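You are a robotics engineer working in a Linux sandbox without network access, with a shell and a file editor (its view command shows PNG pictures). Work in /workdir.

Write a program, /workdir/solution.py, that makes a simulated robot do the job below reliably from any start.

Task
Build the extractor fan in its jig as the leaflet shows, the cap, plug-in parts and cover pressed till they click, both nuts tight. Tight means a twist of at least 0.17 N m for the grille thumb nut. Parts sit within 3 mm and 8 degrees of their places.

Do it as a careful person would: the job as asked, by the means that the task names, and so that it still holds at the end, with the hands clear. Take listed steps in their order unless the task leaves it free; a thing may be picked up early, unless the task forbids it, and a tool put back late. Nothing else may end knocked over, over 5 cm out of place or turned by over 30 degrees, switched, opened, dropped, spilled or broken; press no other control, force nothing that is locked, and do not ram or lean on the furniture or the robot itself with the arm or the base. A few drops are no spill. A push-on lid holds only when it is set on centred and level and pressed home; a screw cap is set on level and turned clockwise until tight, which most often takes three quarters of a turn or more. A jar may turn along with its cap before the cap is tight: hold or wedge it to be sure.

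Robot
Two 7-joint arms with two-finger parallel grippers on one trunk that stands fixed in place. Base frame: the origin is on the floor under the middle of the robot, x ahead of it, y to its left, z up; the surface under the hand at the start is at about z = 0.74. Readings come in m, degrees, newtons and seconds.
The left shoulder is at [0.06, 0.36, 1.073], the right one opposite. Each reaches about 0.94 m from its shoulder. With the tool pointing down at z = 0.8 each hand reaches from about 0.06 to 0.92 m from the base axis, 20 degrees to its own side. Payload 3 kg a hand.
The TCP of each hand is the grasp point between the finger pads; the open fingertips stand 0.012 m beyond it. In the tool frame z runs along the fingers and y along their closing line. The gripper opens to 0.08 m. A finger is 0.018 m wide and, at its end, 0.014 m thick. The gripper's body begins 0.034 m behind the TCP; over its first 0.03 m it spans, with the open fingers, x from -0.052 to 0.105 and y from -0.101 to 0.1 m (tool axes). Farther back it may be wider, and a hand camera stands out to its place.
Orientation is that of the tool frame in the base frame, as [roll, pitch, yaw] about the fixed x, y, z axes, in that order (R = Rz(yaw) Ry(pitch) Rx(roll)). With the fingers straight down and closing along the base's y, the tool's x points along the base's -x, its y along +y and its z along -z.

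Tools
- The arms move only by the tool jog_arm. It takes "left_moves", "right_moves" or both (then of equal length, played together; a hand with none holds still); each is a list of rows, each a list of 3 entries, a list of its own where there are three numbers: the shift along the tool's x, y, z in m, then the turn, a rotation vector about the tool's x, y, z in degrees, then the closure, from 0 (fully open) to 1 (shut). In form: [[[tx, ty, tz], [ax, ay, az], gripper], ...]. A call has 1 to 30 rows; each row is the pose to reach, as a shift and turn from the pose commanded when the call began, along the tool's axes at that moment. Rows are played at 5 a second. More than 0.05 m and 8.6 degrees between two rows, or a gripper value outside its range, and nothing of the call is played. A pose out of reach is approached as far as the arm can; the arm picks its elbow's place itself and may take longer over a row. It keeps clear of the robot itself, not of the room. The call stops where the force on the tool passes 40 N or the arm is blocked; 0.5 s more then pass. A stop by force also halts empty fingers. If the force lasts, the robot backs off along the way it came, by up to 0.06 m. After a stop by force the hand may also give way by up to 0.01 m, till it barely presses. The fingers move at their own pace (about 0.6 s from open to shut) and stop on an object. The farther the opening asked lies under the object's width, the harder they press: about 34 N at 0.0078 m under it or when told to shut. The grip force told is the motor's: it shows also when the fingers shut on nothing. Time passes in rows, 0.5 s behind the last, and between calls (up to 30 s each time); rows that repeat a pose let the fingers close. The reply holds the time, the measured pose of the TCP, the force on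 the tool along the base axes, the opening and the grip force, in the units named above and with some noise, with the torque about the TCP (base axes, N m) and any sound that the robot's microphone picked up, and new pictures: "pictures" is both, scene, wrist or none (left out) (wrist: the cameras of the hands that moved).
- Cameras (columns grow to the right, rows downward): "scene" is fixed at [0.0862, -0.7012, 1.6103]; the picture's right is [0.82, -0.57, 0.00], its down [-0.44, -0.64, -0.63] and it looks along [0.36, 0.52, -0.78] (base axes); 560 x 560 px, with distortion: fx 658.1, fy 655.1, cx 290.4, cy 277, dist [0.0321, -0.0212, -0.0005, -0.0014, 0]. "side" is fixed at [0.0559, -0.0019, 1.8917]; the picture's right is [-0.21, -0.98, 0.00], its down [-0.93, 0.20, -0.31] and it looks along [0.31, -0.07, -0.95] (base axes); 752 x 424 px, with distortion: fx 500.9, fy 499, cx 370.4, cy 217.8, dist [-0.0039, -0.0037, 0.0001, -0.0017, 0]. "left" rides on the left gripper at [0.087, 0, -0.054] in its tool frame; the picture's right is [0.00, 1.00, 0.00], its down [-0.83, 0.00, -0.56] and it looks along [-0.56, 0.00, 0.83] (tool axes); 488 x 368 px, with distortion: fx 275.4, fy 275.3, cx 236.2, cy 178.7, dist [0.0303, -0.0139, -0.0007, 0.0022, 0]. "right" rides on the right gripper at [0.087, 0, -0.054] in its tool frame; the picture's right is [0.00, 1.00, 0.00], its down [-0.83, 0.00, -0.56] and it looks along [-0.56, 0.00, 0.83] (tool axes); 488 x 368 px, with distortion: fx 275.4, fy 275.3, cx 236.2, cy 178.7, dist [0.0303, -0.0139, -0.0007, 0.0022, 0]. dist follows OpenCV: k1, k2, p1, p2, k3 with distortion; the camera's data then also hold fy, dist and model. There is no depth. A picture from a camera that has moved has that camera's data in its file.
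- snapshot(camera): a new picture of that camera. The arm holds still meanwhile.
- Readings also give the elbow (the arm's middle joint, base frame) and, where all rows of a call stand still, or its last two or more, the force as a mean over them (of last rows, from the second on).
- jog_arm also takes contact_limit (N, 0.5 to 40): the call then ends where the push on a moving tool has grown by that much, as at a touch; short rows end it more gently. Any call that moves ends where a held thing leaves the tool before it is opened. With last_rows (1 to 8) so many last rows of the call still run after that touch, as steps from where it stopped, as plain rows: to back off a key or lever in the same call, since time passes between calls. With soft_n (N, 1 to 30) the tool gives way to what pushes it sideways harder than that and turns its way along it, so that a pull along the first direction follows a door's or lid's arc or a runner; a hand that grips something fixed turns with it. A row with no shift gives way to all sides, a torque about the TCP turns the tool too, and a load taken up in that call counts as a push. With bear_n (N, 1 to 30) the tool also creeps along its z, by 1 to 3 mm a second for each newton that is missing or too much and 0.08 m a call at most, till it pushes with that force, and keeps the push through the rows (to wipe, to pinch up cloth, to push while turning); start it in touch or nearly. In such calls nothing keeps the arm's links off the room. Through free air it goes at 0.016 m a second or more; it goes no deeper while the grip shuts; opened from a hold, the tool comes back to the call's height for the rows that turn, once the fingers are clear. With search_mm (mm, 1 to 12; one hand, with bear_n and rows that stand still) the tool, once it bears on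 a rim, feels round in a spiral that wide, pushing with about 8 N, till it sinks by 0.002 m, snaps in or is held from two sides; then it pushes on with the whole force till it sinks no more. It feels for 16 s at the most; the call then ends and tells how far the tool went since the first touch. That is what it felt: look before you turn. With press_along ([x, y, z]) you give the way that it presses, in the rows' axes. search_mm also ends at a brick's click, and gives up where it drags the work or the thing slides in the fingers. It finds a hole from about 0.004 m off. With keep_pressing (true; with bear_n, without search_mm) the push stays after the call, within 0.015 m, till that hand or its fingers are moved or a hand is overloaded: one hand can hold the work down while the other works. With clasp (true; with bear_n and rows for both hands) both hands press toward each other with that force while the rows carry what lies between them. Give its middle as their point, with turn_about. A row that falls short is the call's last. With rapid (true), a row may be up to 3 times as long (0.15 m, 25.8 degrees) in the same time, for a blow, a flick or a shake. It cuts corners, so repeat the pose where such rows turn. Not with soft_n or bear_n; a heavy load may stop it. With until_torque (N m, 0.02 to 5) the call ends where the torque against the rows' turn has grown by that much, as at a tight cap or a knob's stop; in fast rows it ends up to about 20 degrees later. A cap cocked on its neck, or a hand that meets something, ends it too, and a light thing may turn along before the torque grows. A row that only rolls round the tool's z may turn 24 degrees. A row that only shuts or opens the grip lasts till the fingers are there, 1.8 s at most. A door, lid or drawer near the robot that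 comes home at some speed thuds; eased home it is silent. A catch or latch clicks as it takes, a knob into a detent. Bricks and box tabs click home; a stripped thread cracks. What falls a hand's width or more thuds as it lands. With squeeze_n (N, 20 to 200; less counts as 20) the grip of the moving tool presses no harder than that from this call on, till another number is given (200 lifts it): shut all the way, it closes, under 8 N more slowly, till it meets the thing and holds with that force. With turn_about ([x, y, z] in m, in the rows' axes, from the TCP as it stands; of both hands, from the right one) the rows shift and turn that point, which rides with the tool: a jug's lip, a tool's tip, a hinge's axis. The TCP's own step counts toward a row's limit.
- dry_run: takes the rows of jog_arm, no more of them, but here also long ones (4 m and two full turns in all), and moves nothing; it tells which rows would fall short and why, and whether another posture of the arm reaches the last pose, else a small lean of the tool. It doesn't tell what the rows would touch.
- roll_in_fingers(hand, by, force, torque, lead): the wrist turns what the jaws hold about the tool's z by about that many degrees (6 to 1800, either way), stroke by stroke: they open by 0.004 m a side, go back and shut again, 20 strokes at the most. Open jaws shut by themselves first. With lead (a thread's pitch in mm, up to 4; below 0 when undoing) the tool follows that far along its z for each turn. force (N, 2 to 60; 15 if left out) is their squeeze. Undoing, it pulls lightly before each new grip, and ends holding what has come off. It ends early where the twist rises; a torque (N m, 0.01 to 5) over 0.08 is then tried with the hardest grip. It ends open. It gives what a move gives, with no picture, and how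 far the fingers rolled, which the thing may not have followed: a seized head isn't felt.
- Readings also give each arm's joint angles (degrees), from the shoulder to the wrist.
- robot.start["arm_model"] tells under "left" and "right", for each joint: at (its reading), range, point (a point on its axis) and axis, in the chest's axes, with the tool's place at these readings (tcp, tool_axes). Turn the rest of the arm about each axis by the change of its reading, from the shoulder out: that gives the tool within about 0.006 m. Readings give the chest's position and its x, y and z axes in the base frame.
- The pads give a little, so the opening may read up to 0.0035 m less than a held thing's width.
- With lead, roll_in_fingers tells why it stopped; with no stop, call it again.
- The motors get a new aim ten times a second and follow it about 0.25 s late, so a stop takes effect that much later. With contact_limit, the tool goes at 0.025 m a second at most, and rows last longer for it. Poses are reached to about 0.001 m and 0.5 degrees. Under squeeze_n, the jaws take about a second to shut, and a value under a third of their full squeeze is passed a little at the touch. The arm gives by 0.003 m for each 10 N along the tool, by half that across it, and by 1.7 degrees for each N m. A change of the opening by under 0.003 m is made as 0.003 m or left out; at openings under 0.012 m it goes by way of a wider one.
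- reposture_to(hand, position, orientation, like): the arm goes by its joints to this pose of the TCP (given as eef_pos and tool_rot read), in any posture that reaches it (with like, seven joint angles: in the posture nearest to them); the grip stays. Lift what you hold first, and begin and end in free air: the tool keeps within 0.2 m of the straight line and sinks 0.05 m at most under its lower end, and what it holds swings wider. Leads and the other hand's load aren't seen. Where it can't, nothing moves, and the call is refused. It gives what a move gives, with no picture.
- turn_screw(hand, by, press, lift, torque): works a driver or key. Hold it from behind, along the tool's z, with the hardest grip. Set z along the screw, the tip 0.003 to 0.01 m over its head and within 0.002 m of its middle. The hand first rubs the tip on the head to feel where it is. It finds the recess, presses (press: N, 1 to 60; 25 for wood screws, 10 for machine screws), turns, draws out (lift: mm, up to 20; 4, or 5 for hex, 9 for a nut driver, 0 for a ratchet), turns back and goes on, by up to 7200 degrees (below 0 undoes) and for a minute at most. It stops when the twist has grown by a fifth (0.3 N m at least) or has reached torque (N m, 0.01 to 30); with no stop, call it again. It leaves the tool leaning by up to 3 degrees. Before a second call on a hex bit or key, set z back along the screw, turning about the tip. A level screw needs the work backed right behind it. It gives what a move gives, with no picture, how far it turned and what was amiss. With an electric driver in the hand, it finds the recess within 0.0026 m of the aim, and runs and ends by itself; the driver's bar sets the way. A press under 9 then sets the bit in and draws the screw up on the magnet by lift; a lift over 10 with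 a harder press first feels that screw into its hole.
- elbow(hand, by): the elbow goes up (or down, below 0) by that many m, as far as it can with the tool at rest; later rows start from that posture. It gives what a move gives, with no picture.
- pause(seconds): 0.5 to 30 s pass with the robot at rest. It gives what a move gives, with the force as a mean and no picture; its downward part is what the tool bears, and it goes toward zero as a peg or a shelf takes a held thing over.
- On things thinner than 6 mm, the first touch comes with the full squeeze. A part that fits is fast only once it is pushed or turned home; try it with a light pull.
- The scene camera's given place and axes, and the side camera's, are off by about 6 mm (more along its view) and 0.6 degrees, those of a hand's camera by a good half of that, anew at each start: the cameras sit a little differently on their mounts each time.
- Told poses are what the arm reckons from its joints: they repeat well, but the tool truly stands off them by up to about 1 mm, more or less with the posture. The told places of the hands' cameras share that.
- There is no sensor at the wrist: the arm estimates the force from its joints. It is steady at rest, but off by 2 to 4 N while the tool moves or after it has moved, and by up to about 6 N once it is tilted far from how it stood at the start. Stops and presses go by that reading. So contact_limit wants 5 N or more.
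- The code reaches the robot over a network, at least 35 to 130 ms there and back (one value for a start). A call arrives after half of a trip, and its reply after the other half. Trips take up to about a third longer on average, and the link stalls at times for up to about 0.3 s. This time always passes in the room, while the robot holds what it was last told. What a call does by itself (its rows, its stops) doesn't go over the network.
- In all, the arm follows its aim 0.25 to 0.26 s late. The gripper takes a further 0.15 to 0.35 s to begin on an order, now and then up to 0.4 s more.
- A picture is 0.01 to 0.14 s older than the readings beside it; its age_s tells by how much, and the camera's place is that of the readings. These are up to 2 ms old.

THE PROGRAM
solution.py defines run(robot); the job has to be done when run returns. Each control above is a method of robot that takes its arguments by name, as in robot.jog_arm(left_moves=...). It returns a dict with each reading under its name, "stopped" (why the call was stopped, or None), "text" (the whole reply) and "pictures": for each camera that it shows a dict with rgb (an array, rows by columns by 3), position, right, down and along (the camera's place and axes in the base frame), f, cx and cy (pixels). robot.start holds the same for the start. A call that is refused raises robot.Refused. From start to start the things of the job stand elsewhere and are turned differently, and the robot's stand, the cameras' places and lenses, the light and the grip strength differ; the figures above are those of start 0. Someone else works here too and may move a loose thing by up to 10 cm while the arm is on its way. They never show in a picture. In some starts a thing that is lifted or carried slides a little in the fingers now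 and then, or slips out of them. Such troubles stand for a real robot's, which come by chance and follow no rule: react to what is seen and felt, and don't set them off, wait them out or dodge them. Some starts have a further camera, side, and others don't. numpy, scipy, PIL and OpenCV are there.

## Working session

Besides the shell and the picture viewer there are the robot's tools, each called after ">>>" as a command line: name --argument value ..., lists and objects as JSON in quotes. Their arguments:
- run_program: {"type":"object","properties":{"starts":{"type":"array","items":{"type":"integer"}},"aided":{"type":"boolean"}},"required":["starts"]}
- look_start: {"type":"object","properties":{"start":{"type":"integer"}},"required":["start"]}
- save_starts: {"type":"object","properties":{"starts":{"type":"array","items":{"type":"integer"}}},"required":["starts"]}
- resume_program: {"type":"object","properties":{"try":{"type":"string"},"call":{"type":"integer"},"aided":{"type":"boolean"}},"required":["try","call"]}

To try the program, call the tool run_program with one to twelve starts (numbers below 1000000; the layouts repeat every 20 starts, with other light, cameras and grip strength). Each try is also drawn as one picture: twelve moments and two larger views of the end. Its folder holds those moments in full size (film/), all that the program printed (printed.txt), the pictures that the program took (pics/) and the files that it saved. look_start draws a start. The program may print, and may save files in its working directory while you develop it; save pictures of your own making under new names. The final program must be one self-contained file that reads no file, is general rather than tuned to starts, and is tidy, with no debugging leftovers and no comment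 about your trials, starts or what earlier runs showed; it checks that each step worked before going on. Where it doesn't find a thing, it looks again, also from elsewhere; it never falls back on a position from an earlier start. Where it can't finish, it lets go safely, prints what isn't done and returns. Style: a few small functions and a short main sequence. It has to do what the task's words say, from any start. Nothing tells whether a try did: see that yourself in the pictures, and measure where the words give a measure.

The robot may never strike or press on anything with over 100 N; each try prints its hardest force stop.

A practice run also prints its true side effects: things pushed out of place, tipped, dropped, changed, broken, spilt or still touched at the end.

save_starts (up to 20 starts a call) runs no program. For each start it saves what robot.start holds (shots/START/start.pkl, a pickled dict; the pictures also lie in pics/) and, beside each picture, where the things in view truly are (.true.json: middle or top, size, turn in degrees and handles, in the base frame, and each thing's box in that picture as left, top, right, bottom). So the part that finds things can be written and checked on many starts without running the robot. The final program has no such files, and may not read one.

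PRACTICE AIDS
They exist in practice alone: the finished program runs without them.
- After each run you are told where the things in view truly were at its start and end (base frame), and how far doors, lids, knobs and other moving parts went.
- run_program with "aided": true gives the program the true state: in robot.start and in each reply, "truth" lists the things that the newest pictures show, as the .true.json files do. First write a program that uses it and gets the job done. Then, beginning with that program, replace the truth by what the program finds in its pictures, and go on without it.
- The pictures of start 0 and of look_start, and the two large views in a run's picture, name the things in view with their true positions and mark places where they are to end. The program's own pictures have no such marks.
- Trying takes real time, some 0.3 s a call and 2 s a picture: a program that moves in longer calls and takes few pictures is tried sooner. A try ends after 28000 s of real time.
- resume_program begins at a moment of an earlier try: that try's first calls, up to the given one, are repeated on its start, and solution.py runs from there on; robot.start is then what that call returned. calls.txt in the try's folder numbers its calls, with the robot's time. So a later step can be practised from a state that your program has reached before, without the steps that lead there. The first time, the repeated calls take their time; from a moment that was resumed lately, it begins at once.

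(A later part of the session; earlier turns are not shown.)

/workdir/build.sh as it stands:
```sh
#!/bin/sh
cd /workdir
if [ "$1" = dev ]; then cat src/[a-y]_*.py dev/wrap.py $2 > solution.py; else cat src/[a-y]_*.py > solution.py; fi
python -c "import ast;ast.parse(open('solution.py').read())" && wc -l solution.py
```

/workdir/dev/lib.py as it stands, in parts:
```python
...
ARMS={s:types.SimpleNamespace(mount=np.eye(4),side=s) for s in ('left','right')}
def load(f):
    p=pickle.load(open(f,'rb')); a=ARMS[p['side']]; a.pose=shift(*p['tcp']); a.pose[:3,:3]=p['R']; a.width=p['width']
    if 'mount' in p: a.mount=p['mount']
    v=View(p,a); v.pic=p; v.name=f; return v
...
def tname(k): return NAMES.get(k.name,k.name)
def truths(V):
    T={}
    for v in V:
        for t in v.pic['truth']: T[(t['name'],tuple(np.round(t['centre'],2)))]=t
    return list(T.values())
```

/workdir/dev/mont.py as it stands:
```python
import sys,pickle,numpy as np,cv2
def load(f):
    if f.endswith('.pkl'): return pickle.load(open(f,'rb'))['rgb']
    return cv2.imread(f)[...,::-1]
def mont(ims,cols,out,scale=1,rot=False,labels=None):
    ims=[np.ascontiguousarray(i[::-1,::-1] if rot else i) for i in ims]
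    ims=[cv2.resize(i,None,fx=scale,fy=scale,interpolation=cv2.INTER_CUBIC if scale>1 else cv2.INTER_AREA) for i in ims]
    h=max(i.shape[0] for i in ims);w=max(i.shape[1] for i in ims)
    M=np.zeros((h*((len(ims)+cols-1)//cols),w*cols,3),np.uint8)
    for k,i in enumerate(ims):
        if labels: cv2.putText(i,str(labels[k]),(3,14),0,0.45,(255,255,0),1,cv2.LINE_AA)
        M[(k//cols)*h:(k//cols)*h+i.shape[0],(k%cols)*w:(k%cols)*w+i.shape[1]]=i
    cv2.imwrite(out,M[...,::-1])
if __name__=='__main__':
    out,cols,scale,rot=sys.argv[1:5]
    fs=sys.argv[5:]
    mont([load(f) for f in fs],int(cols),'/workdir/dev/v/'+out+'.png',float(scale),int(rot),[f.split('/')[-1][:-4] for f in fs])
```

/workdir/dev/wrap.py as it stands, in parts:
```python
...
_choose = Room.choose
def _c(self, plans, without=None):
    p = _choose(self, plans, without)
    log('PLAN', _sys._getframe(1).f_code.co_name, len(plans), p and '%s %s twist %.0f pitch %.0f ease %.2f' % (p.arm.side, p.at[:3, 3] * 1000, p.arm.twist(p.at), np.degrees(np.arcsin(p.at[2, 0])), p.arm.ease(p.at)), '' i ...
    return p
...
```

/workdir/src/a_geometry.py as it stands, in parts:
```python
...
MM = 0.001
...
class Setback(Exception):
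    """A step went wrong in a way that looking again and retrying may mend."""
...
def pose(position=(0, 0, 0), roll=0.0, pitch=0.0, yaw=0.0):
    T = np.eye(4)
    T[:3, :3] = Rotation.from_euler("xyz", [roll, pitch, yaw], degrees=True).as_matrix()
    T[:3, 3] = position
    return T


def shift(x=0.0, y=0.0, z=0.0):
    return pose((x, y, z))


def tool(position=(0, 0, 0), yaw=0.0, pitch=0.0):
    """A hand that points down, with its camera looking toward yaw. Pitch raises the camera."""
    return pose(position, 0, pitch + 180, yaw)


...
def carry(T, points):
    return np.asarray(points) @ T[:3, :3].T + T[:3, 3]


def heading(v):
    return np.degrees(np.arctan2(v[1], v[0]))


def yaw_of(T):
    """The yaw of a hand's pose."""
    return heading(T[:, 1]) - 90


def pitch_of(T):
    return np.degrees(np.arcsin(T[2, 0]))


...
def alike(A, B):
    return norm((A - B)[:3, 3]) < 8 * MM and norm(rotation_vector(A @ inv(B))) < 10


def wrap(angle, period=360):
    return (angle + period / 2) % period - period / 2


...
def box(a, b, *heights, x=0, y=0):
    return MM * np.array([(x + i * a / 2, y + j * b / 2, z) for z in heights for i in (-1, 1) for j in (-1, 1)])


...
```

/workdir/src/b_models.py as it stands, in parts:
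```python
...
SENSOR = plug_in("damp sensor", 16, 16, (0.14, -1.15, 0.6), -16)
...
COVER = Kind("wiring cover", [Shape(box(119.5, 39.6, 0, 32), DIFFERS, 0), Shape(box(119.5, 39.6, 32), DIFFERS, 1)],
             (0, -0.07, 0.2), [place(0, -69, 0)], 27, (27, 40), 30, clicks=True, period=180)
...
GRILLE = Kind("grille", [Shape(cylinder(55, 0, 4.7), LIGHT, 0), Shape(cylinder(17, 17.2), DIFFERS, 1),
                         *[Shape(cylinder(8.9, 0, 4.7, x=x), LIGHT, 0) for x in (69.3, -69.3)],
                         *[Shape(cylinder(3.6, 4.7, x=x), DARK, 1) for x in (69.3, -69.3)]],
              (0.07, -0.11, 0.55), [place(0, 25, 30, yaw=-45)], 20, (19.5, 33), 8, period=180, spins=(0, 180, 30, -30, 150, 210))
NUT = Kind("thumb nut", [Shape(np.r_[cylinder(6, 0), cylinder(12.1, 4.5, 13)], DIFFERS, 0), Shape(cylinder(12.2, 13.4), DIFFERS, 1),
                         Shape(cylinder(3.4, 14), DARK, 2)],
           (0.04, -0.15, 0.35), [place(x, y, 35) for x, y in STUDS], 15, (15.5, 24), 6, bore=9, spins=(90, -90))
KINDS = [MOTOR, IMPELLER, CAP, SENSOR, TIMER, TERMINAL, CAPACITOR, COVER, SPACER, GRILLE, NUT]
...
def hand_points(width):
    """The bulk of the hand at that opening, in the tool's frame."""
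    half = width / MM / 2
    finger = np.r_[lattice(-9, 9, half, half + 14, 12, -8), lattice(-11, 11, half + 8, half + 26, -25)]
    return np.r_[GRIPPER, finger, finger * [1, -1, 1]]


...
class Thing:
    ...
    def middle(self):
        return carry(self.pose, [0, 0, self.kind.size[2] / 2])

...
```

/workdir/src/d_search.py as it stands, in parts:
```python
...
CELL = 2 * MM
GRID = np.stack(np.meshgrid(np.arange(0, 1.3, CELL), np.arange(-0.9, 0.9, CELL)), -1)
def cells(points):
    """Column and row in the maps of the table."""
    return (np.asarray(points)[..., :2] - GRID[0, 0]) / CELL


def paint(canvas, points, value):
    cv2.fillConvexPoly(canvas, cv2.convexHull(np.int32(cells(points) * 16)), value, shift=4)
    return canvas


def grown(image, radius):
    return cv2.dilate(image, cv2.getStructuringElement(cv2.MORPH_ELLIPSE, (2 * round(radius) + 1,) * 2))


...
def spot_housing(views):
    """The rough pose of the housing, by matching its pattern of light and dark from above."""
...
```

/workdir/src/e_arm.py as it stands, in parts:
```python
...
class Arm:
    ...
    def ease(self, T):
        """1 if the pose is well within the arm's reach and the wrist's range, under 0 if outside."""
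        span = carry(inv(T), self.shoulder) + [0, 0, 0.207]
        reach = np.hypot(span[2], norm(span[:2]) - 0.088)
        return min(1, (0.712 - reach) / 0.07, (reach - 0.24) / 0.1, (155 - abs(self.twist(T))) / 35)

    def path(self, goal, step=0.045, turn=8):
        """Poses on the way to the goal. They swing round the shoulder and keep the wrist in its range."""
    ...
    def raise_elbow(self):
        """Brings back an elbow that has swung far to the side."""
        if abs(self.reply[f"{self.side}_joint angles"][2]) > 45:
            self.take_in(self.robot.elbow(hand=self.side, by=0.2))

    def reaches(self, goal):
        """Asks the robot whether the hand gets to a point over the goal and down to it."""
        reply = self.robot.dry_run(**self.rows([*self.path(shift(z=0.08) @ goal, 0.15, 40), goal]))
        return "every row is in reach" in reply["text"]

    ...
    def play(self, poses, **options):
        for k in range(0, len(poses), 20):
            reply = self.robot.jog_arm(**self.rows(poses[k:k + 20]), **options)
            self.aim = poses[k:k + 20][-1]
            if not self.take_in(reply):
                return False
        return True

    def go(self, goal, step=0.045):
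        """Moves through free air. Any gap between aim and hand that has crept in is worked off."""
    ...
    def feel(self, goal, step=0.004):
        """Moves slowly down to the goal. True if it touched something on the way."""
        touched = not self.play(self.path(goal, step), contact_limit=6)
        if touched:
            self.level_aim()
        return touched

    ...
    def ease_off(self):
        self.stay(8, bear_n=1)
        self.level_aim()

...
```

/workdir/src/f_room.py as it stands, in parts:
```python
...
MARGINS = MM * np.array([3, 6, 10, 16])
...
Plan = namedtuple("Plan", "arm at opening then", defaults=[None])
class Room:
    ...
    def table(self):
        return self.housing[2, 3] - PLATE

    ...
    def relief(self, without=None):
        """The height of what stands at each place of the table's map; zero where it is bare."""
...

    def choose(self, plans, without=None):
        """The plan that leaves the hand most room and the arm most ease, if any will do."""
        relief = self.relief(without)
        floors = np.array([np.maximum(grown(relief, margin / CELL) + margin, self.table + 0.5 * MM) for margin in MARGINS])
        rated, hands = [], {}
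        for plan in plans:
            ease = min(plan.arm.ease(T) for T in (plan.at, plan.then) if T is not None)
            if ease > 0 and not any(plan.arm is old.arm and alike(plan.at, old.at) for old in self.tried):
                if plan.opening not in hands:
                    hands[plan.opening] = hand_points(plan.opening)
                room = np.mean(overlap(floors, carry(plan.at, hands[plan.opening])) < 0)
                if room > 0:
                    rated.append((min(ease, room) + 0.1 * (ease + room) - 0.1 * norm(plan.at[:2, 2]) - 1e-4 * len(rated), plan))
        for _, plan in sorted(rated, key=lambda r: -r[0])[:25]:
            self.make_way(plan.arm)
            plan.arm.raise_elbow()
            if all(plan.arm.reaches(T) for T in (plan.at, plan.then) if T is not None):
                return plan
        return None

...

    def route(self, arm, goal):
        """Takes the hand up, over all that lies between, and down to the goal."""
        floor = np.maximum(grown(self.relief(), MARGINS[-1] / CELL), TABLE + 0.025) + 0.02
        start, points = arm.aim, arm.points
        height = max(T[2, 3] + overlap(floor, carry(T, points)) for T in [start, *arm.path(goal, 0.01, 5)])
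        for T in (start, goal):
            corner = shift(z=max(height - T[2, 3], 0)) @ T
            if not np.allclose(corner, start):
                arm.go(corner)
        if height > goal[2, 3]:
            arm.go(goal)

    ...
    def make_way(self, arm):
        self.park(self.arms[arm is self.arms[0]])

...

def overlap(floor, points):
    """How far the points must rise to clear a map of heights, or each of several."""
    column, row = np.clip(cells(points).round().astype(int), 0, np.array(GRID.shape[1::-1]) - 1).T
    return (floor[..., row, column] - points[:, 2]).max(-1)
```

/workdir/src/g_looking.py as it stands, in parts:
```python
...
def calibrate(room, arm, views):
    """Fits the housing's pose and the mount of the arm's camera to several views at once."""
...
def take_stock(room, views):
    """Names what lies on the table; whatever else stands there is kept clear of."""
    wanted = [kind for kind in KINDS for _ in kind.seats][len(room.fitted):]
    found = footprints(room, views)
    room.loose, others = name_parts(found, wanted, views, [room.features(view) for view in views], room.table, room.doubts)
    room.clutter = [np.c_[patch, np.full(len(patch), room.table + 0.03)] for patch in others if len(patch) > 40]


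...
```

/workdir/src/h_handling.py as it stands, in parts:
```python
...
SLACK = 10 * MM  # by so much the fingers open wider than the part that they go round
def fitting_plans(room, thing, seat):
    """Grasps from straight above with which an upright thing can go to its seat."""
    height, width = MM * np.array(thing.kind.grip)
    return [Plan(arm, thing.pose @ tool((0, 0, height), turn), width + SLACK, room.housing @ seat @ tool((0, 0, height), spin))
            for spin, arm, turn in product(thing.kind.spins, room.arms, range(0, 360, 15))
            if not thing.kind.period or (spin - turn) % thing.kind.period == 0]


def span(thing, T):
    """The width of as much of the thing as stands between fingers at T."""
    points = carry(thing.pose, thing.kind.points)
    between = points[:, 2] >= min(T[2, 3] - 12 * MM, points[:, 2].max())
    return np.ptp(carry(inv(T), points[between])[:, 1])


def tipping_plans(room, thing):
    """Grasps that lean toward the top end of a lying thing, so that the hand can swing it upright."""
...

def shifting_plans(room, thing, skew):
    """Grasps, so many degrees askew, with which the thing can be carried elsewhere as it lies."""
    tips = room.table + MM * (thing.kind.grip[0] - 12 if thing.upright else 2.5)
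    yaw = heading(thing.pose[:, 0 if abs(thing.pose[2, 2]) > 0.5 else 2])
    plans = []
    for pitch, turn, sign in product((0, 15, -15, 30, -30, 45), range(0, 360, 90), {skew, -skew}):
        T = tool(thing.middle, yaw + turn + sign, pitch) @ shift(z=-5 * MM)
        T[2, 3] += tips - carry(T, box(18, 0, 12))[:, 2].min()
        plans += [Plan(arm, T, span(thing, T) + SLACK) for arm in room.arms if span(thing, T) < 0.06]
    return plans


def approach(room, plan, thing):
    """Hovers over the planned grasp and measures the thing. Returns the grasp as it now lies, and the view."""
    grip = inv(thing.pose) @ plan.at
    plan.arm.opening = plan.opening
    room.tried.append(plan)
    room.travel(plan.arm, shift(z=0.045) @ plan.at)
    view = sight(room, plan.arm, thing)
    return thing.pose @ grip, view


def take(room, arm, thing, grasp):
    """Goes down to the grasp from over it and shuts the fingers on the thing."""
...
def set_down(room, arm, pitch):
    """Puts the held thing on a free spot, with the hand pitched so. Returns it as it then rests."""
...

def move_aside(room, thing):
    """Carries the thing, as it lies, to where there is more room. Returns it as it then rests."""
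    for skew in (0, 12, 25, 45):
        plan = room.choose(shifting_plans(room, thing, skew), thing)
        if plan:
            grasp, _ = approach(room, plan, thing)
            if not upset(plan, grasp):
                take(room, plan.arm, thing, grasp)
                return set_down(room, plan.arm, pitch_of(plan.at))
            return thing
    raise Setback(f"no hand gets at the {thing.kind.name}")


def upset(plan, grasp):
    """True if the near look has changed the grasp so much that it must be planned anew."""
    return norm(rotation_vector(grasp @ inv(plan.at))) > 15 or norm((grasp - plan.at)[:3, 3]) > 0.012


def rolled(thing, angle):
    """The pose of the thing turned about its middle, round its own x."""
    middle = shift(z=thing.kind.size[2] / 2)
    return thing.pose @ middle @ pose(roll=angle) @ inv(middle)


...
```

View /workdir/dev/v/a.png

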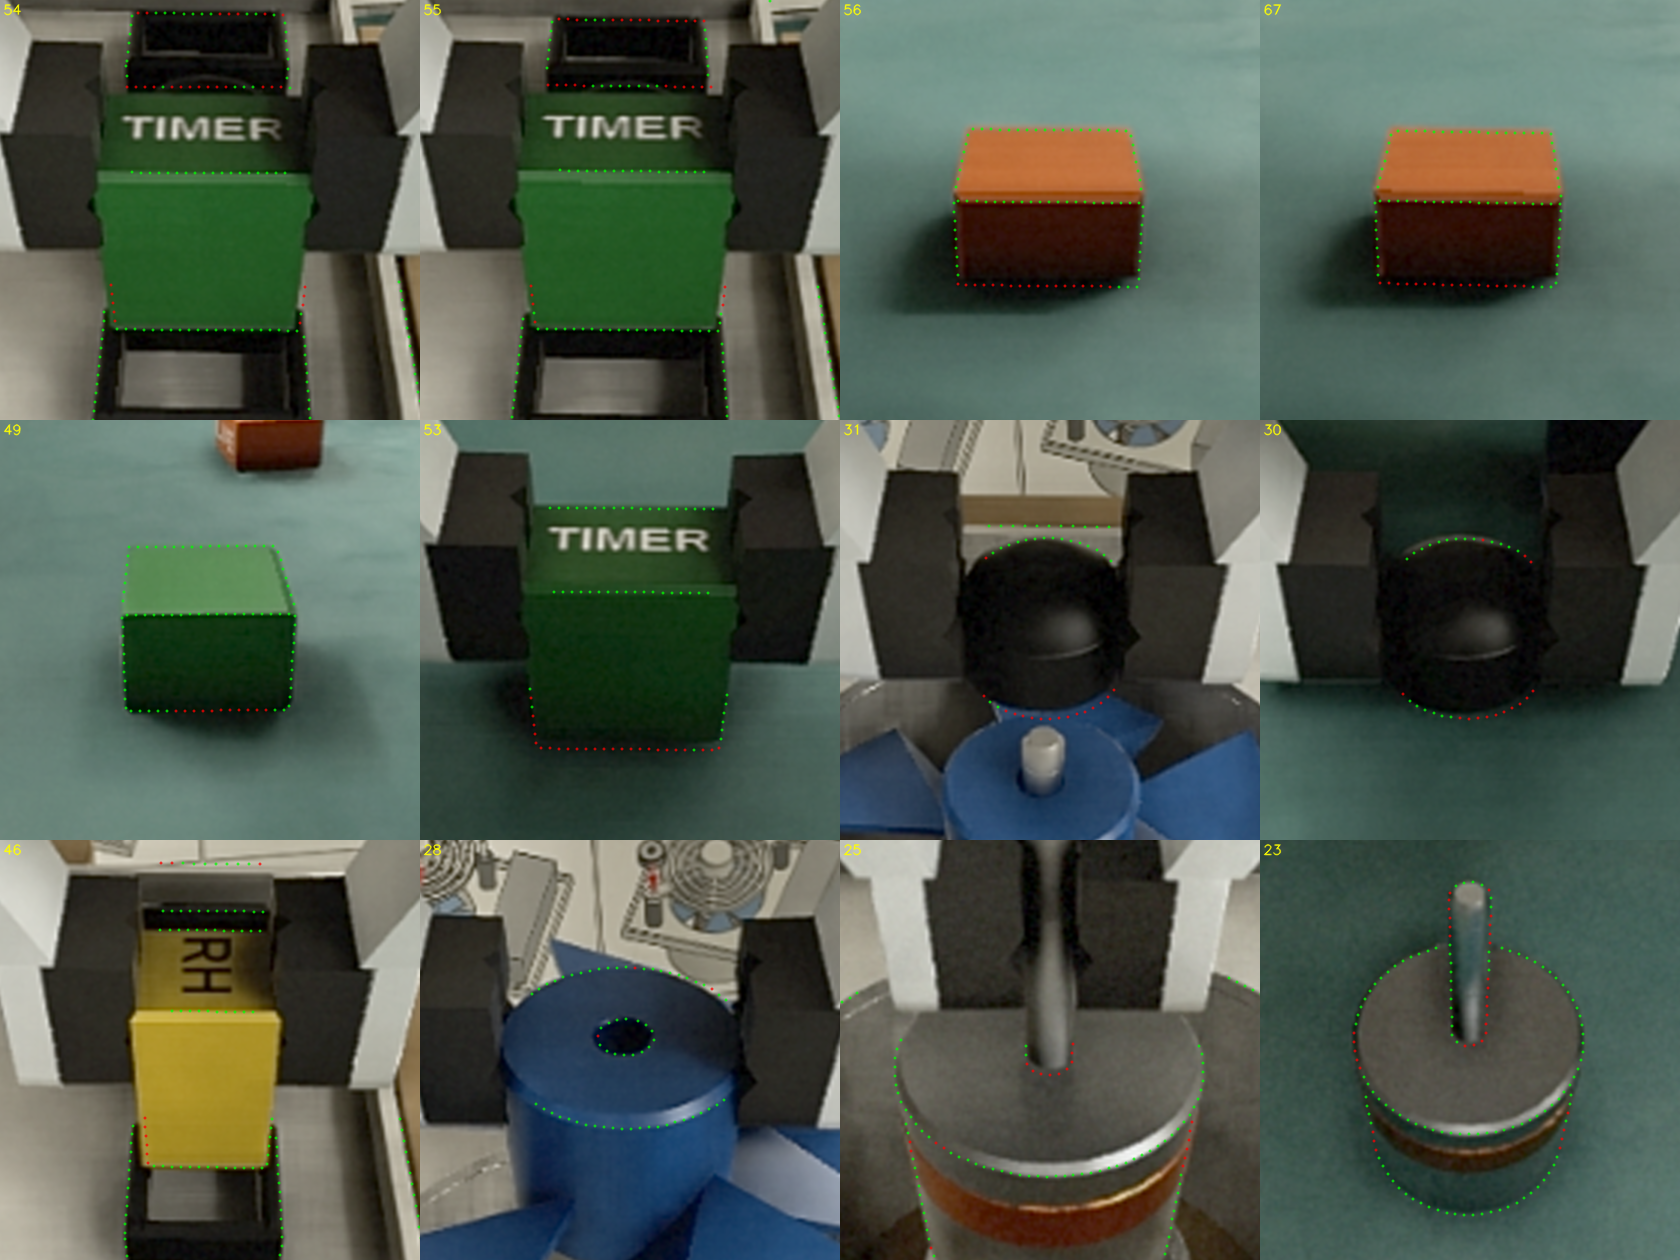

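```bash
cd /workdir/dev && cat > d12.py <<'E'
from lib import *
import multiprocessing as mp
cv2.setNumThreads(1)
start=pickle.load(open('../shots/0/start.pkl','rb'))
def one(d):
    t0=time.time()
    for a in ARMS.values(): a.mount=np.eye(4)
    V=[load(f) for f in sorted(glob.glob(d+'/S_*.pkl'))]; T=truths(V)
    room=Room(types.SimpleNamespace(start=start)); room.housing=spot_housing(V)
    for a in ARMS.values(): calibrate(room,a,[v for v in V if v.arm is a])
    for a in ARMS.values(): calibrate(room,a,[load(f) for f in sorted(glob.glob(d+f'/C_{a.side}*.pkl'))])
    take_stock(room,V); out=[]
    for th in room.loose:
        c=min([t for t in T if t['name']==tname(th.kind)],key=lambda t:norm(th.middle[:2]-t['centre'][:2])); err=norm(th.middle[:2]-c['centre'][:2])*1e3
        ey=abs(wrap(heading(th.pose[:,1])-c['yaw'],90)) if th.kind.period and th.kind is not GRILLE else abs(wrap(heading(th.pose[:,0])-c['yaw']+45,90)) if th.kind is GRILLE else 0
        if err>4 or th.upright==th.kind.lettered or ey>8: out.append('!!%s err %.0f yaw %.0f up %d'%(th.kind.name,err,ey,th.upright))
    n=len(room.loose)
    Arm.reaches=lambda s,g:True; Room.make_way=lambda s,a:None; Arm.raise_elbow=lambda s:None
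    for kind in KINDS:
        for seat in kind.seats:
            th=[t for t in room.loose if t.kind is kind][0]
            if th.upright: r=[room.choose(fitting_plans(room,th,seat),th)]
            else: r=[room.choose(tipping_plans(room,Thing(kind,rolled(th,w))),th) for w in (0,180)]
            if not all(r):
                for skew in (0,12,25,45):
                    p=room.choose(shifting_plans(room,th,skew),th)
                    if p: break
                out.append('%s:%s'%(kind.name.split()[0],p and 's%d p%.0f %s'%(skew,pitch_of(p.at),p.arm.side[0])))
            room.loose.remove(th); room.fitted.append(Thing(kind,seat))
    return '%s %.0fs n%d %s'%(d[17:],time.time()-t0,n,out)
if __name__=='__main__':
    with mp.Pool(2) as p:
        for r in p.imap(one,sorted(glob.glob('../runs/01[67]_start*'))): print(r)
E
OMP_NUM_THREADS=1 python d12.py
```

```text
0 11s n13 ['damp:s12 p-30 l', 'timer:s0 p15 r', 'spacer:s0 p-30 r']
21 11s n13 ['!!wiring cover err 7 yaw 10 up 1', 'damp:s0 p-0 r', 'terminal:s0 p45 r', 'wiring:None', 'thumb:s0 p-30 r']
22 11s n13 ['damp:s0 p-0 l', 'terminal:s0 p30 r', 'capacitor:s0 p-15 r', 'thumb:s0 p-30 r']
23 10s n13 ['impeller:s0 p45 l', 'damp:s0 p-0 l', 'terminal:s12 p30 l']
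24 10s n13 ['damp:s0 p-0 r', 'terminal:s0 p-0 r']
25 11s n13 ['timer:s0 p30 r']
26 11s n13 ['damp:s0 p-0 l', 'terminal:s0 p30 l']
27 11s n13 ['!!motor err 6 yaw 0 up 1', 'timer:s0 p15 r', 'terminal:s0 p-0 l']
28 11s n13 ['shaft:s0 p-15 l', 'terminal:s0 p30 r', 'wiring:None']
29 10s n13 ['shaft:s0 p15 r', 'damp:s0 p-15 r', 'timer:s0 p-15 r', 'terminal:s0 p-0 r', 'capacitor:s12 p-15 r']
10 10s n13 ['damp:s0 p-0 l', 'timer:s0 p-0 r', 'thumb:s0 p30 r']
11 10s n13 ['damp:None', 'timer:s0 p15 l', 'terminal:s0 p30 r']
12 11s n13 ['shaft:s0 p15 r', 'damp:s0 p15 r', 'timer:s0 p-15 r', 'terminal:s0 p-0 r', 'thumb:s0 p-30 r']
13 11s n13 ['damp:s0 p15 r', 'timer:s0 p-0 r', 'terminal:s0 p-0 r', 'thumb:None']
14 10s n13 ['!!timer module err 1 yaw 9 up 0', 'damp:s0 p-0 l', 'timer:s0 p30 l', 'thumb:s0 p-30 r', 'thumb:s0 p-30 r']
15 11s n13 ['damp:s0 p-0 r', 'terminal:s0 p30 l', 'capacitor:s0 p15 r']
16 9s n13 ['!!terminal block err 2 yaw 8 up 0', 'damp:s0 p-0 r', 'terminal:s0 p-15 r', 'thumb:None']
17 10s n13 ['damp:s0 p30 r', 'timer:s0 p-0 r', 'terminal:s0 p-0 r']
18 11s n13 ['timer:s0 p30 r', 'terminal:s0 p-0 r']
19 10s n13 ['timer:s0 p-0 r', 'terminal:s0 p-0 r', 'spacer:s0 p15 r']
```

```bash
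cd /workdir/dev && python - <<'E'
from lib import *
for d,n in (('016_start21','wiring'),('016_start28','wiring'),('017_start11','damp'),('017_start13','thumb'),('017_start16','thumb'),('016_start0','spacer'),('016_start22','thumb'),('016_start22','capac'),('016_start23','impeller')):
    V=[load(f) for f in sorted(glob.glob('../runs/'+d+'/S_*.pkl'))]; T=truths(V)
    print(d,[(t['name'],t['centre'],t['yaw']) for t in T if n in t['name'] or 'housing' in t['name'] or 'leaflet' in t['name']])
E
```

```text
016_start21 [('wiring cover', [0.739, -0.013, 0.756], -160.0), ('fan housing', [0.595, -0.05, 0.807], -90.0), ('extractor fan leaflet', [0.917, -0.106, 0.873], -96.0)]
016_start28 [('wiring cover', [0.63, -0.031, 0.756], 11.0), ('fan housing', [0.495, 0.05, 0.807], -90.0), ('extractor fan leaflet', [0.811, 0.079, 0.873], -82.0)]
017_start11 [('damp sensor', [0.47, -0.138, 0.748], -20.0), ('fan housing', [0.495, 0.0, 0.807], -90.0), ('extractor fan leaflet', [0.787, -0.071, 0.873], -92.0)]
017_start13 [('grille thumb nut', [0.557, -0.316, 0.747], -4.0), ('grille thumb nut', [0.613, -0.153, 0.747], 76.0), ('fan housing', [0.495, -0.05, 0.807], -90.0), ('extractor fan leaflet', [0.768, -0.118, 0.873], -92.0)]
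017_start16 [('grille thumb nut', [0.707, -0.084, 0.747], 137.0), ('grille thumb nut', [0.627, -0.231, 0.747], 157.0), ('fan housing', [0.595, 0.0, 0.807], -90.0), ('extractor fan leaflet', [0.916, 0.032, 0.873], -96.0)]
016_start0 [('grille spacer', [0.303, -0.117, 0.755], -3.0), ('grille spacer', [0.57, -0.196, 0.755], 55.0), ('fan housing', [0.495, -0.05, 0.807], -90.0), ('extractor fan leaflet', [0.799, -0.172, 0.873], -90.0)]
016_start22 [('grille thumb nut', [0.527, -0.113, 0.747], -5.0), ('grille thumb nut', [0.327, -0.176, 0.747], 168.0), ('fan housing', [0.495, 0.05, 0.807], -90.0), ('extractor fan leaflet', [0.829, 0.083, 0.873], -90.0)]
016_start22 [('capacitor', [0.452, -0.122, 0.753], 130.0), ('fan housing', [0.495, 0.05, 0.807], -90.0), ('extractor fan leaflet', [0.829, 0.083, 0.873], -90.0)]
016_start23 [('fan impeller', [0.294, 0.433, 0.753], 19.0), ('fan housing', [0.445, 0.1, 0.807], -90.0), ('extractor fan leaflet', [0.757, -0.003, 0.873], -88.0)]
```

```bash
cd /workdir/dev && cat > d13.py <<'E'
from lib import *
start=pickle.load(open('../shots/0/start.pkl','rb'))
def prep(d):
    for a in ARMS.values(): a.mount=np.eye(4)
    V=[load(f) for f in sorted(glob.glob(d+'/S_*.pkl'))]
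    room=Room(types.SimpleNamespace(start=start)); room.housing=spot_housing(V)
    for a in ARMS.values(): calibrate(room,a,[v for v in V if v.arm is a])
    for a in ARMS.values(): calibrate(room,a,[load(f) for f in sorted(glob.glob(d+f'/C_{a.side}*.pkl'))])
    take_stock(room,V); return room
ims=[]
for d,kind,at in (('016_start21',COVER,(.739,-.013)),('016_start28',COVER,(.63,-.03)),('017_start11',SENSOR,(.47,-.138)),('017_start13',NUT,(.613,-.153)),('017_start16',NUT,(.707,-.084))):
    room=prep('../runs/'+d); th=min(room.loose,key=lambda t:norm(t.middle[:2]-at))
    room.loose=[t for t in room.loose if KINDS.index(t.kind)>=KINDS.index(kind)]
    rel=room.relief(th); floor=np.maximum(grown(rel,1.5)+.003,room.table+.0005)
    R=[]
    for skew in (0,12,25,45):
        for p in shifting_plans(room,th,skew):
            P=carry(p.at,hand_points(p.opening)); c,r=np.clip(cells(P).round().astype(int),0,np.array(GRID.shape[1::-1])-1).T
            o=floor[r,c]-P[:,2]; R.append(((o>0).sum(),round(o.max()*1e3,1),skew,round(pitch_of(p.at)),round(yaw_of(p.at)),p.arm.side,round(p.arm.ease(p.at),2),hand_points(p.opening)[np.argmax(o)]*1e3,P[np.argmax(o)]))
    print(d,kind.name)
    for r in sorted([r for r in R if r[6]>0],key=lambda r:r[0])[:4]: print('  ',*r)
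    im=cv2.applyColorMap(np.uint8(np.clip((room.relief()-.72)/.12,0,1)*255),cv2.COLORMAP_JET)[...,::-1]
    c=cells(np.array(at)); ims.append(cv2.resize(cv2.getRectSubPix(im.copy(),(200,200),(float(c[0]),float(c[1])))[::-1],None,fx=2,fy=2,interpolation=cv2.INTER_NEAREST))
mont(ims,5,'v/a.png',1,True,list('12345'))
E
OMP_NUM_THREADS=1 python d13.py
```

```text
016_start21 wiring cover
   57 25.4 0 15 -80 right 0.1 [ -20. -101.  -35.] [ 0.65 -0.06  0.8 ]
   57 25.4 0 -15 -260 right 0.52 [ 20.    69.92 -35.  ] [ 0.68 -0.05  0.8 ]
   61 25.4 0 15 -260 right 0.1 [-20.    69.92 -35.  ] [0.67 0.   0.8 ]
   61 25.4 0 -15 -80 right 0.09 [  20. -101.  -35.] [ 0.64 -0.    0.8 ]
016_start28 wiring cover
   4 19.0 0 45 -78 right 0.05 [ 13.33 -93.23 -35.  ] [ 0.54 -0.07  0.8 ]
   15 19.5 0 30 -78 right 0.05 [   6.67 -101.    -35.  ] [ 0.53 -0.07  0.8 ]
   15 19.5 0 30 -78 left 0.23 [   6.67 -101.    -35.  ] [ 0.53 -0.07  0.8 ]
   15 19.5 0 -30 -258 right 1 [ -6.67  85.46 -35.  ] [ 0.55 -0.06  0.8 ]
017_start11 damp sensor
   1 4.3 12 45 -99 left 0.31 [-53. -16. -49.] [ 0.44 -0.21  0.75]
   1 5.8 25 15 -86 left 1 [ 9.   33.12 12.  ] [ 0.5  -0.12  0.75]
   2 1.5 25 30 -86 left 0.72 [ 9.   26.12 12.  ] [ 0.5  -0.12  0.75]
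   2 1.5 25 -30 -266 right 1 [ -9.   -26.12  12.  ] [ 0.5  -0.12  0.75]
017_start13 thumb nut
   0 -3.0 0 15 0 right 1 [-9.  17.2 12. ] [ 0.62 -0.13  0.74]
   0 -3.0 12 15 -12 right 1 [-9.   17.18 12.  ] [ 0.62 -0.14  0.74]
   0 -3.0 25 15 -25 right 1 [-9.   17.15 12.  ] [ 0.63 -0.14  0.74]
   2 26.6 12 15 12 right 1 [ 20. 101. -35.] [ 0.58 -0.06  0.8 ]
017_start16 thumb nut
   0 -3.0 0 15 0 right 0.53 [-9.  17.2 12. ] [ 0.71 -0.07  0.74]
   1 4.8 12 15 -12 right 0.6 [  9.   -31.18  12.  ] [ 0.69 -0.11  0.75]
   3 6.4 25 15 -25 right 0.72 [  3.   -31.15  12.  ] [ 0.69 -0.11  0.75]
   3 3.5 25 30 -25 right 0.12 [  3.   -31.15  12.  ] [ 0.69 -0.11  0.75]
```

View /workdir/dev/v/a.png

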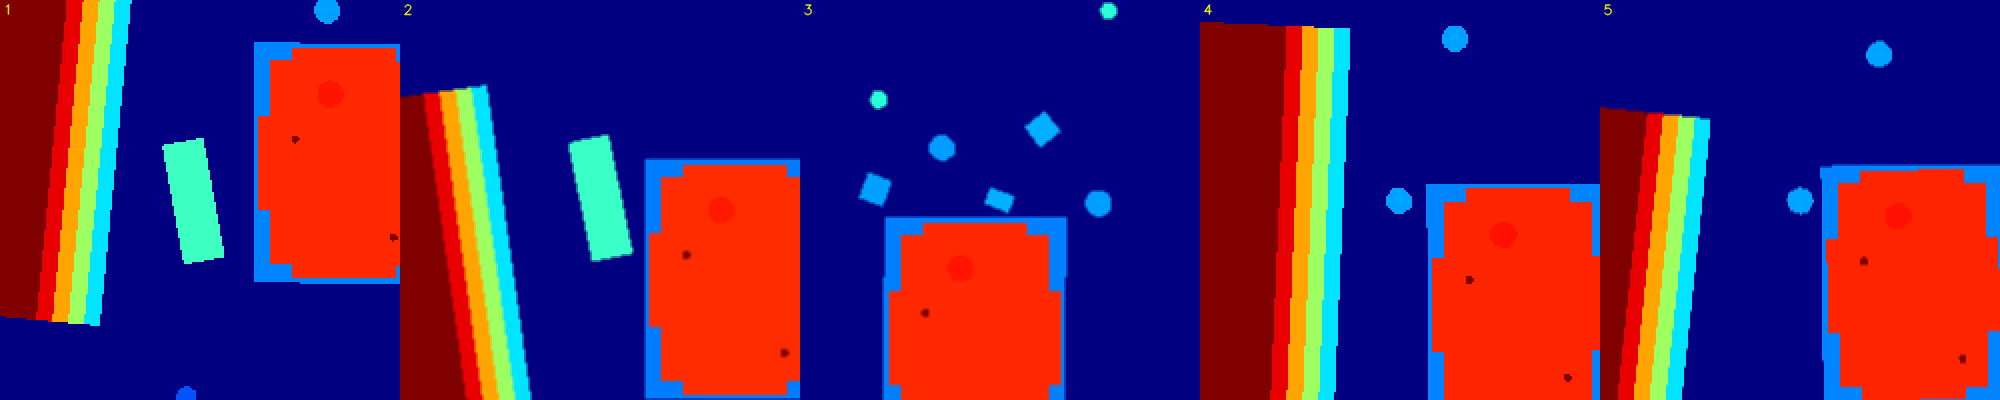

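```bash
cd /workdir && cat > dev/ed.py <<'E'
import os
os.chdir('/workdir')
def sub(p,old,new):
    s=open(p).read(); assert old in s,(p,old); open(p,'w').write(s.replace(old,new))
def between(p,a,b,new):
    s=open(p).read(); i=s.index(a); j=s.index(b,i) if b else len(s); open(p,'w').write(s[:i]+new+s[j:])
E
python - <<'E'
import sys; sys.path.insert(0,'/workdir/dev')
from ed import *
between('src/h_handling.py',"def shifting_plans(","def approach(",'''def shifting_plans(room, thing):
    """Grasps with which the thing can be carried elsewhere as it lies."""
    tips = room.table + MM * (thing.kind.grip[0] - 12 if thing.upright else 2.5)
    yaw = heading(thing.pose[:, 0 if abs(thing.pose[2, 2]) > 0.5 else 2])
    step = 90 if thing.kind.period and thing.kind is not GRILLE else 15 if thing.upright else 180
    plans = []
    for pitch, turn in product((0, 10, -10, 20, -20, 30, -30, 45), range(0, 360, step)):
        T = tool(thing.middle, yaw + turn, pitch) @ shift(z=-5 * MM)
        T[2, 3] += tips - carry(T, box(18, 0, 12))[:, 2].min()
        plans += [Plan(arm, T, span(thing, T) + SLACK) for arm in room.arms if span(thing, T) < 0.06]
    return plans


def sliding_plan(room, thing):
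    """A way to draw the thing by its top, with shut fingers, to where there is more room."""
    points, relief = carry(thing.pose, thing.kind.points), room.relief(thing)
    space, taken = room.space(relief), grown(relief, 1) > 0
    moves = [carry(pose(yaw=yaw), [length, 0, 0]) for yaw in range(0, 360, 15) for length in (0.03, 0.06, 0.1, 0.14)]
    moves = [m for m in moves if not taken[paint(np.zeros(taken.shape, "u1"), np.r_[points, points + m], 1) > 0].any()]
    top = [*thing.middle[:2], points[:, 2].max()]
    poses = [shift(z=9 * MM * np.sin(np.radians(abs(pitch)))) @ tool(top, yaw, pitch) @ shift(z=-12 * MM)
             for pitch in (0, 10, -10, 20, -20) for yaw in range(0, 360, 10)]
    for move in sorted(moves, key=lambda m: -value_at(space, thing.middle + m))[:30]:
        plan = room.choose([Plan(arm, T, 0, shift(*move) @ T) for T in poses for arm in room.arms], thing, move)
        if plan:
            return plan
    raise Setback(f"no hand gets at the {thing.kind.name}")


''')
between('src/h_handling.py',"def move_aside(","def upset(",'''def slide(room, plan, thing, touch):
    """Bears lightly on the thing's top and draws it over the table."""
    arm, move = plan.arm, (plan.then - plan.at)[:3, 3]
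    arm.go(shift(z=0.01) @ touch)
    arm.feel(shift(z=-4 * MM) @ touch, 0.003)
    arm.play(arm.path(shift(*move) @ arm.aim, 0.007), bear_n=8, press_along=(-arm.aim[2, :3]).tolist())
    arm.ease_off()
    thing.pose = shift(*(arm.pose - touch)[:2, 3]) @ thing.pose
    arm.go(shift(z=0.03) @ arm.aim, 0.015)


def move_aside(room, thing):
    """Carries or draws the thing, as it lies, to where there is more room. Returns it as it then rests."""
    plan = room.choose(shifting_plans(room, thing), thing) or sliding_plan(room, thing)
    grasp, _ = approach(room, plan, thing)
    if upset(plan, grasp):
        return thing
    if not plan.opening:
        slide(room, plan, thing, grasp)
        return thing
    take(room, plan.arm, thing, grasp)
    return set_down(room, plan.arm, pitch_of(plan.at))


''')
between('src/f_room.py',"    def choose(","    def route(",'''    def space(self, relief):
        """How much room there is round each place: tall things want most, the table's edge least."""
        return CELL * np.minimum.reduce([cv2.distanceTransform(np.uint8(free), cv2.DIST_L2, 5) + lead / CELL for free, lead in (
            (relief == 0, 0.03), (relief < self.table + 0.05, 0), (self.extent, 0.04))])

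    def choose(self, plans, without=None, sweep=(0, 0, 0)):
        """The plan that leaves the hand most room, all along its sweep, and the arm most ease, if any will do."""
        relief = self.relief(without)
        for step in np.linspace(0, 1, int(norm(sweep) / 0.004) + 1)[1:]:
            relief = np.maximum(relief, np.roll(relief, -np.int32(np.diff(np.round(np.outer([step - 0.004 / norm(sweep), step], sweep[:2]) / CELL), axis=0)[0]), (1, 0)))
        floors = np.array([np.maximum(grown(relief, margin / CELL) + margin, self.table + 0.5 * MM) for margin in MARGINS])
        rated, hands = [], {}
        for plan in plans:
            ease = min(plan.arm.ease(T) for T in (plan.at, plan.then) if T is not None)
            if ease > 0 and not any(plan.arm is old.arm and alike(plan.at, old.at) for old in self.tried):
                if plan.opening not in hands:
                    hands[plan.opening] = hand_points(plan.opening)
                room = np.mean(overlap(floors, carry(plan.at, hands[plan.opening])) < 0)
                if room > 0:
                    rated.append((min(ease, room) + 0.1 * (ease + room) - 0.1 * norm(plan.at[:2, 2]) - 1e-4 * len(rated), plan))
        for _, plan in sorted(rated, key=lambda r: -r[0])[:25]:
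            self.make_way(plan.arm)
            plan.arm.raise_elbow()
            if all(plan.arm.reaches(T) for T in (plan.at, plan.then) if T is not None):
                return plan
        return None

    def free_spots(self, arm, count=30):
        """Places on the table with much room round them, within the arm's reach and not far from its hand."""
        spots = GRID[::12, ::12].reshape(-1, 2)
        far = norm(spots - arm.shoulder[:2], axis=1)
        worth = np.minimum(value_at(self.space(self.relief()), spots), 0.13) - 0.1 * norm(spots - arm.pose[:2, 3], axis=1)
        return spots[np.argsort(-worth + (far < 0.45) + (far > 0.66))[:count]]

''')
# a simpler sweep: the greatest height that each point of the hand passes over
sub('src/f_room.py','''        for step in np.linspace(0, 1, int(norm(sweep) / 0.004) + 1)[1:]:
            relief = np.maximum(relief, np.roll(relief, -np.int32(np.diff(np.round(np.outer([step - 0.004 / norm(sweep), step], sweep[:2]) / CELL), axis=0)[0]), (1, 0)))
''','''        steps = np.linspace((0, 0), sweep[:2], int(norm(sweep) / 0.004) + 1) / CELL
        relief = np.max([np.roll(relief, -step.round().astype(int), (1, 0)) for step in steps], 0)
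''')
between('src/f_room.py',"def overlap(",None,'''def overlap(floor, points):
    """How far the points must rise to clear a map of heights, or each of several."""
    return (value_at(floor, points) - points[:, 2]).max(-1)
''')
sub('src/d_search.py',"def paint(",'''def value_at(maps, points):
    column, row = np.clip(cells(points).round().astype(int), 0, np.array(GRID.shape[1::-1]) - 1).T
    return maps[..., row, column]


def paint(''')
sub('dev/wrap.py',"def _c(self, plans, without=None):\n    p = _choose(self, plans, without)","def _c(self, plans, *a):\n    p = _choose(self, plans, *a)")
sub('dev/d12.py','''                for skew in (0,12,25,45):
                    p=room.choose(shifting_plans(room,th,skew),th)
                    if p: break
                out.append('%s:%s'%(kind.name.split()[0],p and 's%d p%.0f %s'%(skew,pitch_of(p.at),p.arm.side[0])))''','''                try: p=room.choose(shifting_plans(room,th),th) or sliding_plan(room,th)
                except Setback: p=None
                out.append('%s:%s'%(kind.name.split()[0],p and '%s p%.0f %s'%('' if p.opening else 'SLIDE %s'%((p.then-p.at)[:2,3]*1e3).round(),pitch_of(p.at),p.arm.side[0])))''')
E
./build.sh dev && cd dev && OMP_NUM_THREADS=1 python d12.py
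```

```text
1301 solution.py
0 13s n13 ['damp:SLIDE [-50.  87.] p20 l', 'timer: p10 r', 'spacer: p-20 r']
21 13s n13 ['!!wiring cover err 7 yaw 10 up 1', 'damp: p-0 r', 'terminal: p45 r', 'wiring:SLIDE [26. 97.] p10 l', 'thumb: p-30 r']
22 13s n13 ['damp: p-0 l', 'terminal: p30 r', 'capacitor: p20 l', 'thumb: p-20 r']
23 12s n13 ['impeller: p45 l', 'damp: p-0 l', 'terminal:SLIDE [ 87. -50.] p20 r']
24 11s n13 ['damp: p-0 r', 'terminal: p10 r']
25 12s n13 ['timer: p20 r']
26 11s n13 ['damp: p-0 l', 'terminal: p30 l']
27 11s n13 ['!!motor err 6 yaw 0 up 1', 'timer: p10 r', 'terminal: p-0 l']
28 12s n13 ['shaft: p-20 l', 'terminal: p30 r', 'wiring:SLIDE [   0. -140.] p-10 r']
29 11s n13 ['shaft: p20 r', 'damp: p-10 r', 'timer: p-10 r', 'terminal: p-0 r', 'capacitor: p-20 r']
10 11s n13 ['damp: p-0 l', 'timer: p-0 r', 'thumb: p30 r']
11 11s n13 ['damp:SLIDE [  36. -135.] p-20 r', 'timer: p10 l', 'terminal: p20 r']
12 12s n13 ['shaft:SLIDE [  0. 140.] p10 l', 'damp: p10 r', 'timer: p-10 r', 'terminal: p-0 r', 'thumb: p-20 r']
13 13s n13 ['damp: p10 r', 'timer: p-0 r', 'terminal: p20 l', 'thumb:SLIDE [   0. -100.] p20 r']
14 11s n13 ['!!timer module err 1 yaw 9 up 0', 'damp: p20 l', 'timer: p30 l', 'thumb: p-30 r', 'thumb: p-30 r']
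15 13s n13 ['damp: p-0 r', 'terminal: p30 l', 'capacitor: p20 r']
16 10s n13 ['!!terminal block err 2 yaw 8 up 0', 'damp: p-0 r', 'terminal: p-10 r', 'thumb:SLIDE [ 26. -97.] p-10 r']
17 11s n13 ['damp: p20 r', 'timer: p-0 r', 'terminal: p-0 r']
18 12s n13 ['timer: p-20 r', 'terminal: p-0 r']
19 11s n13 ['timer: p-0 r', 'terminal: p-0 r', 'spacer: p20 r']
```

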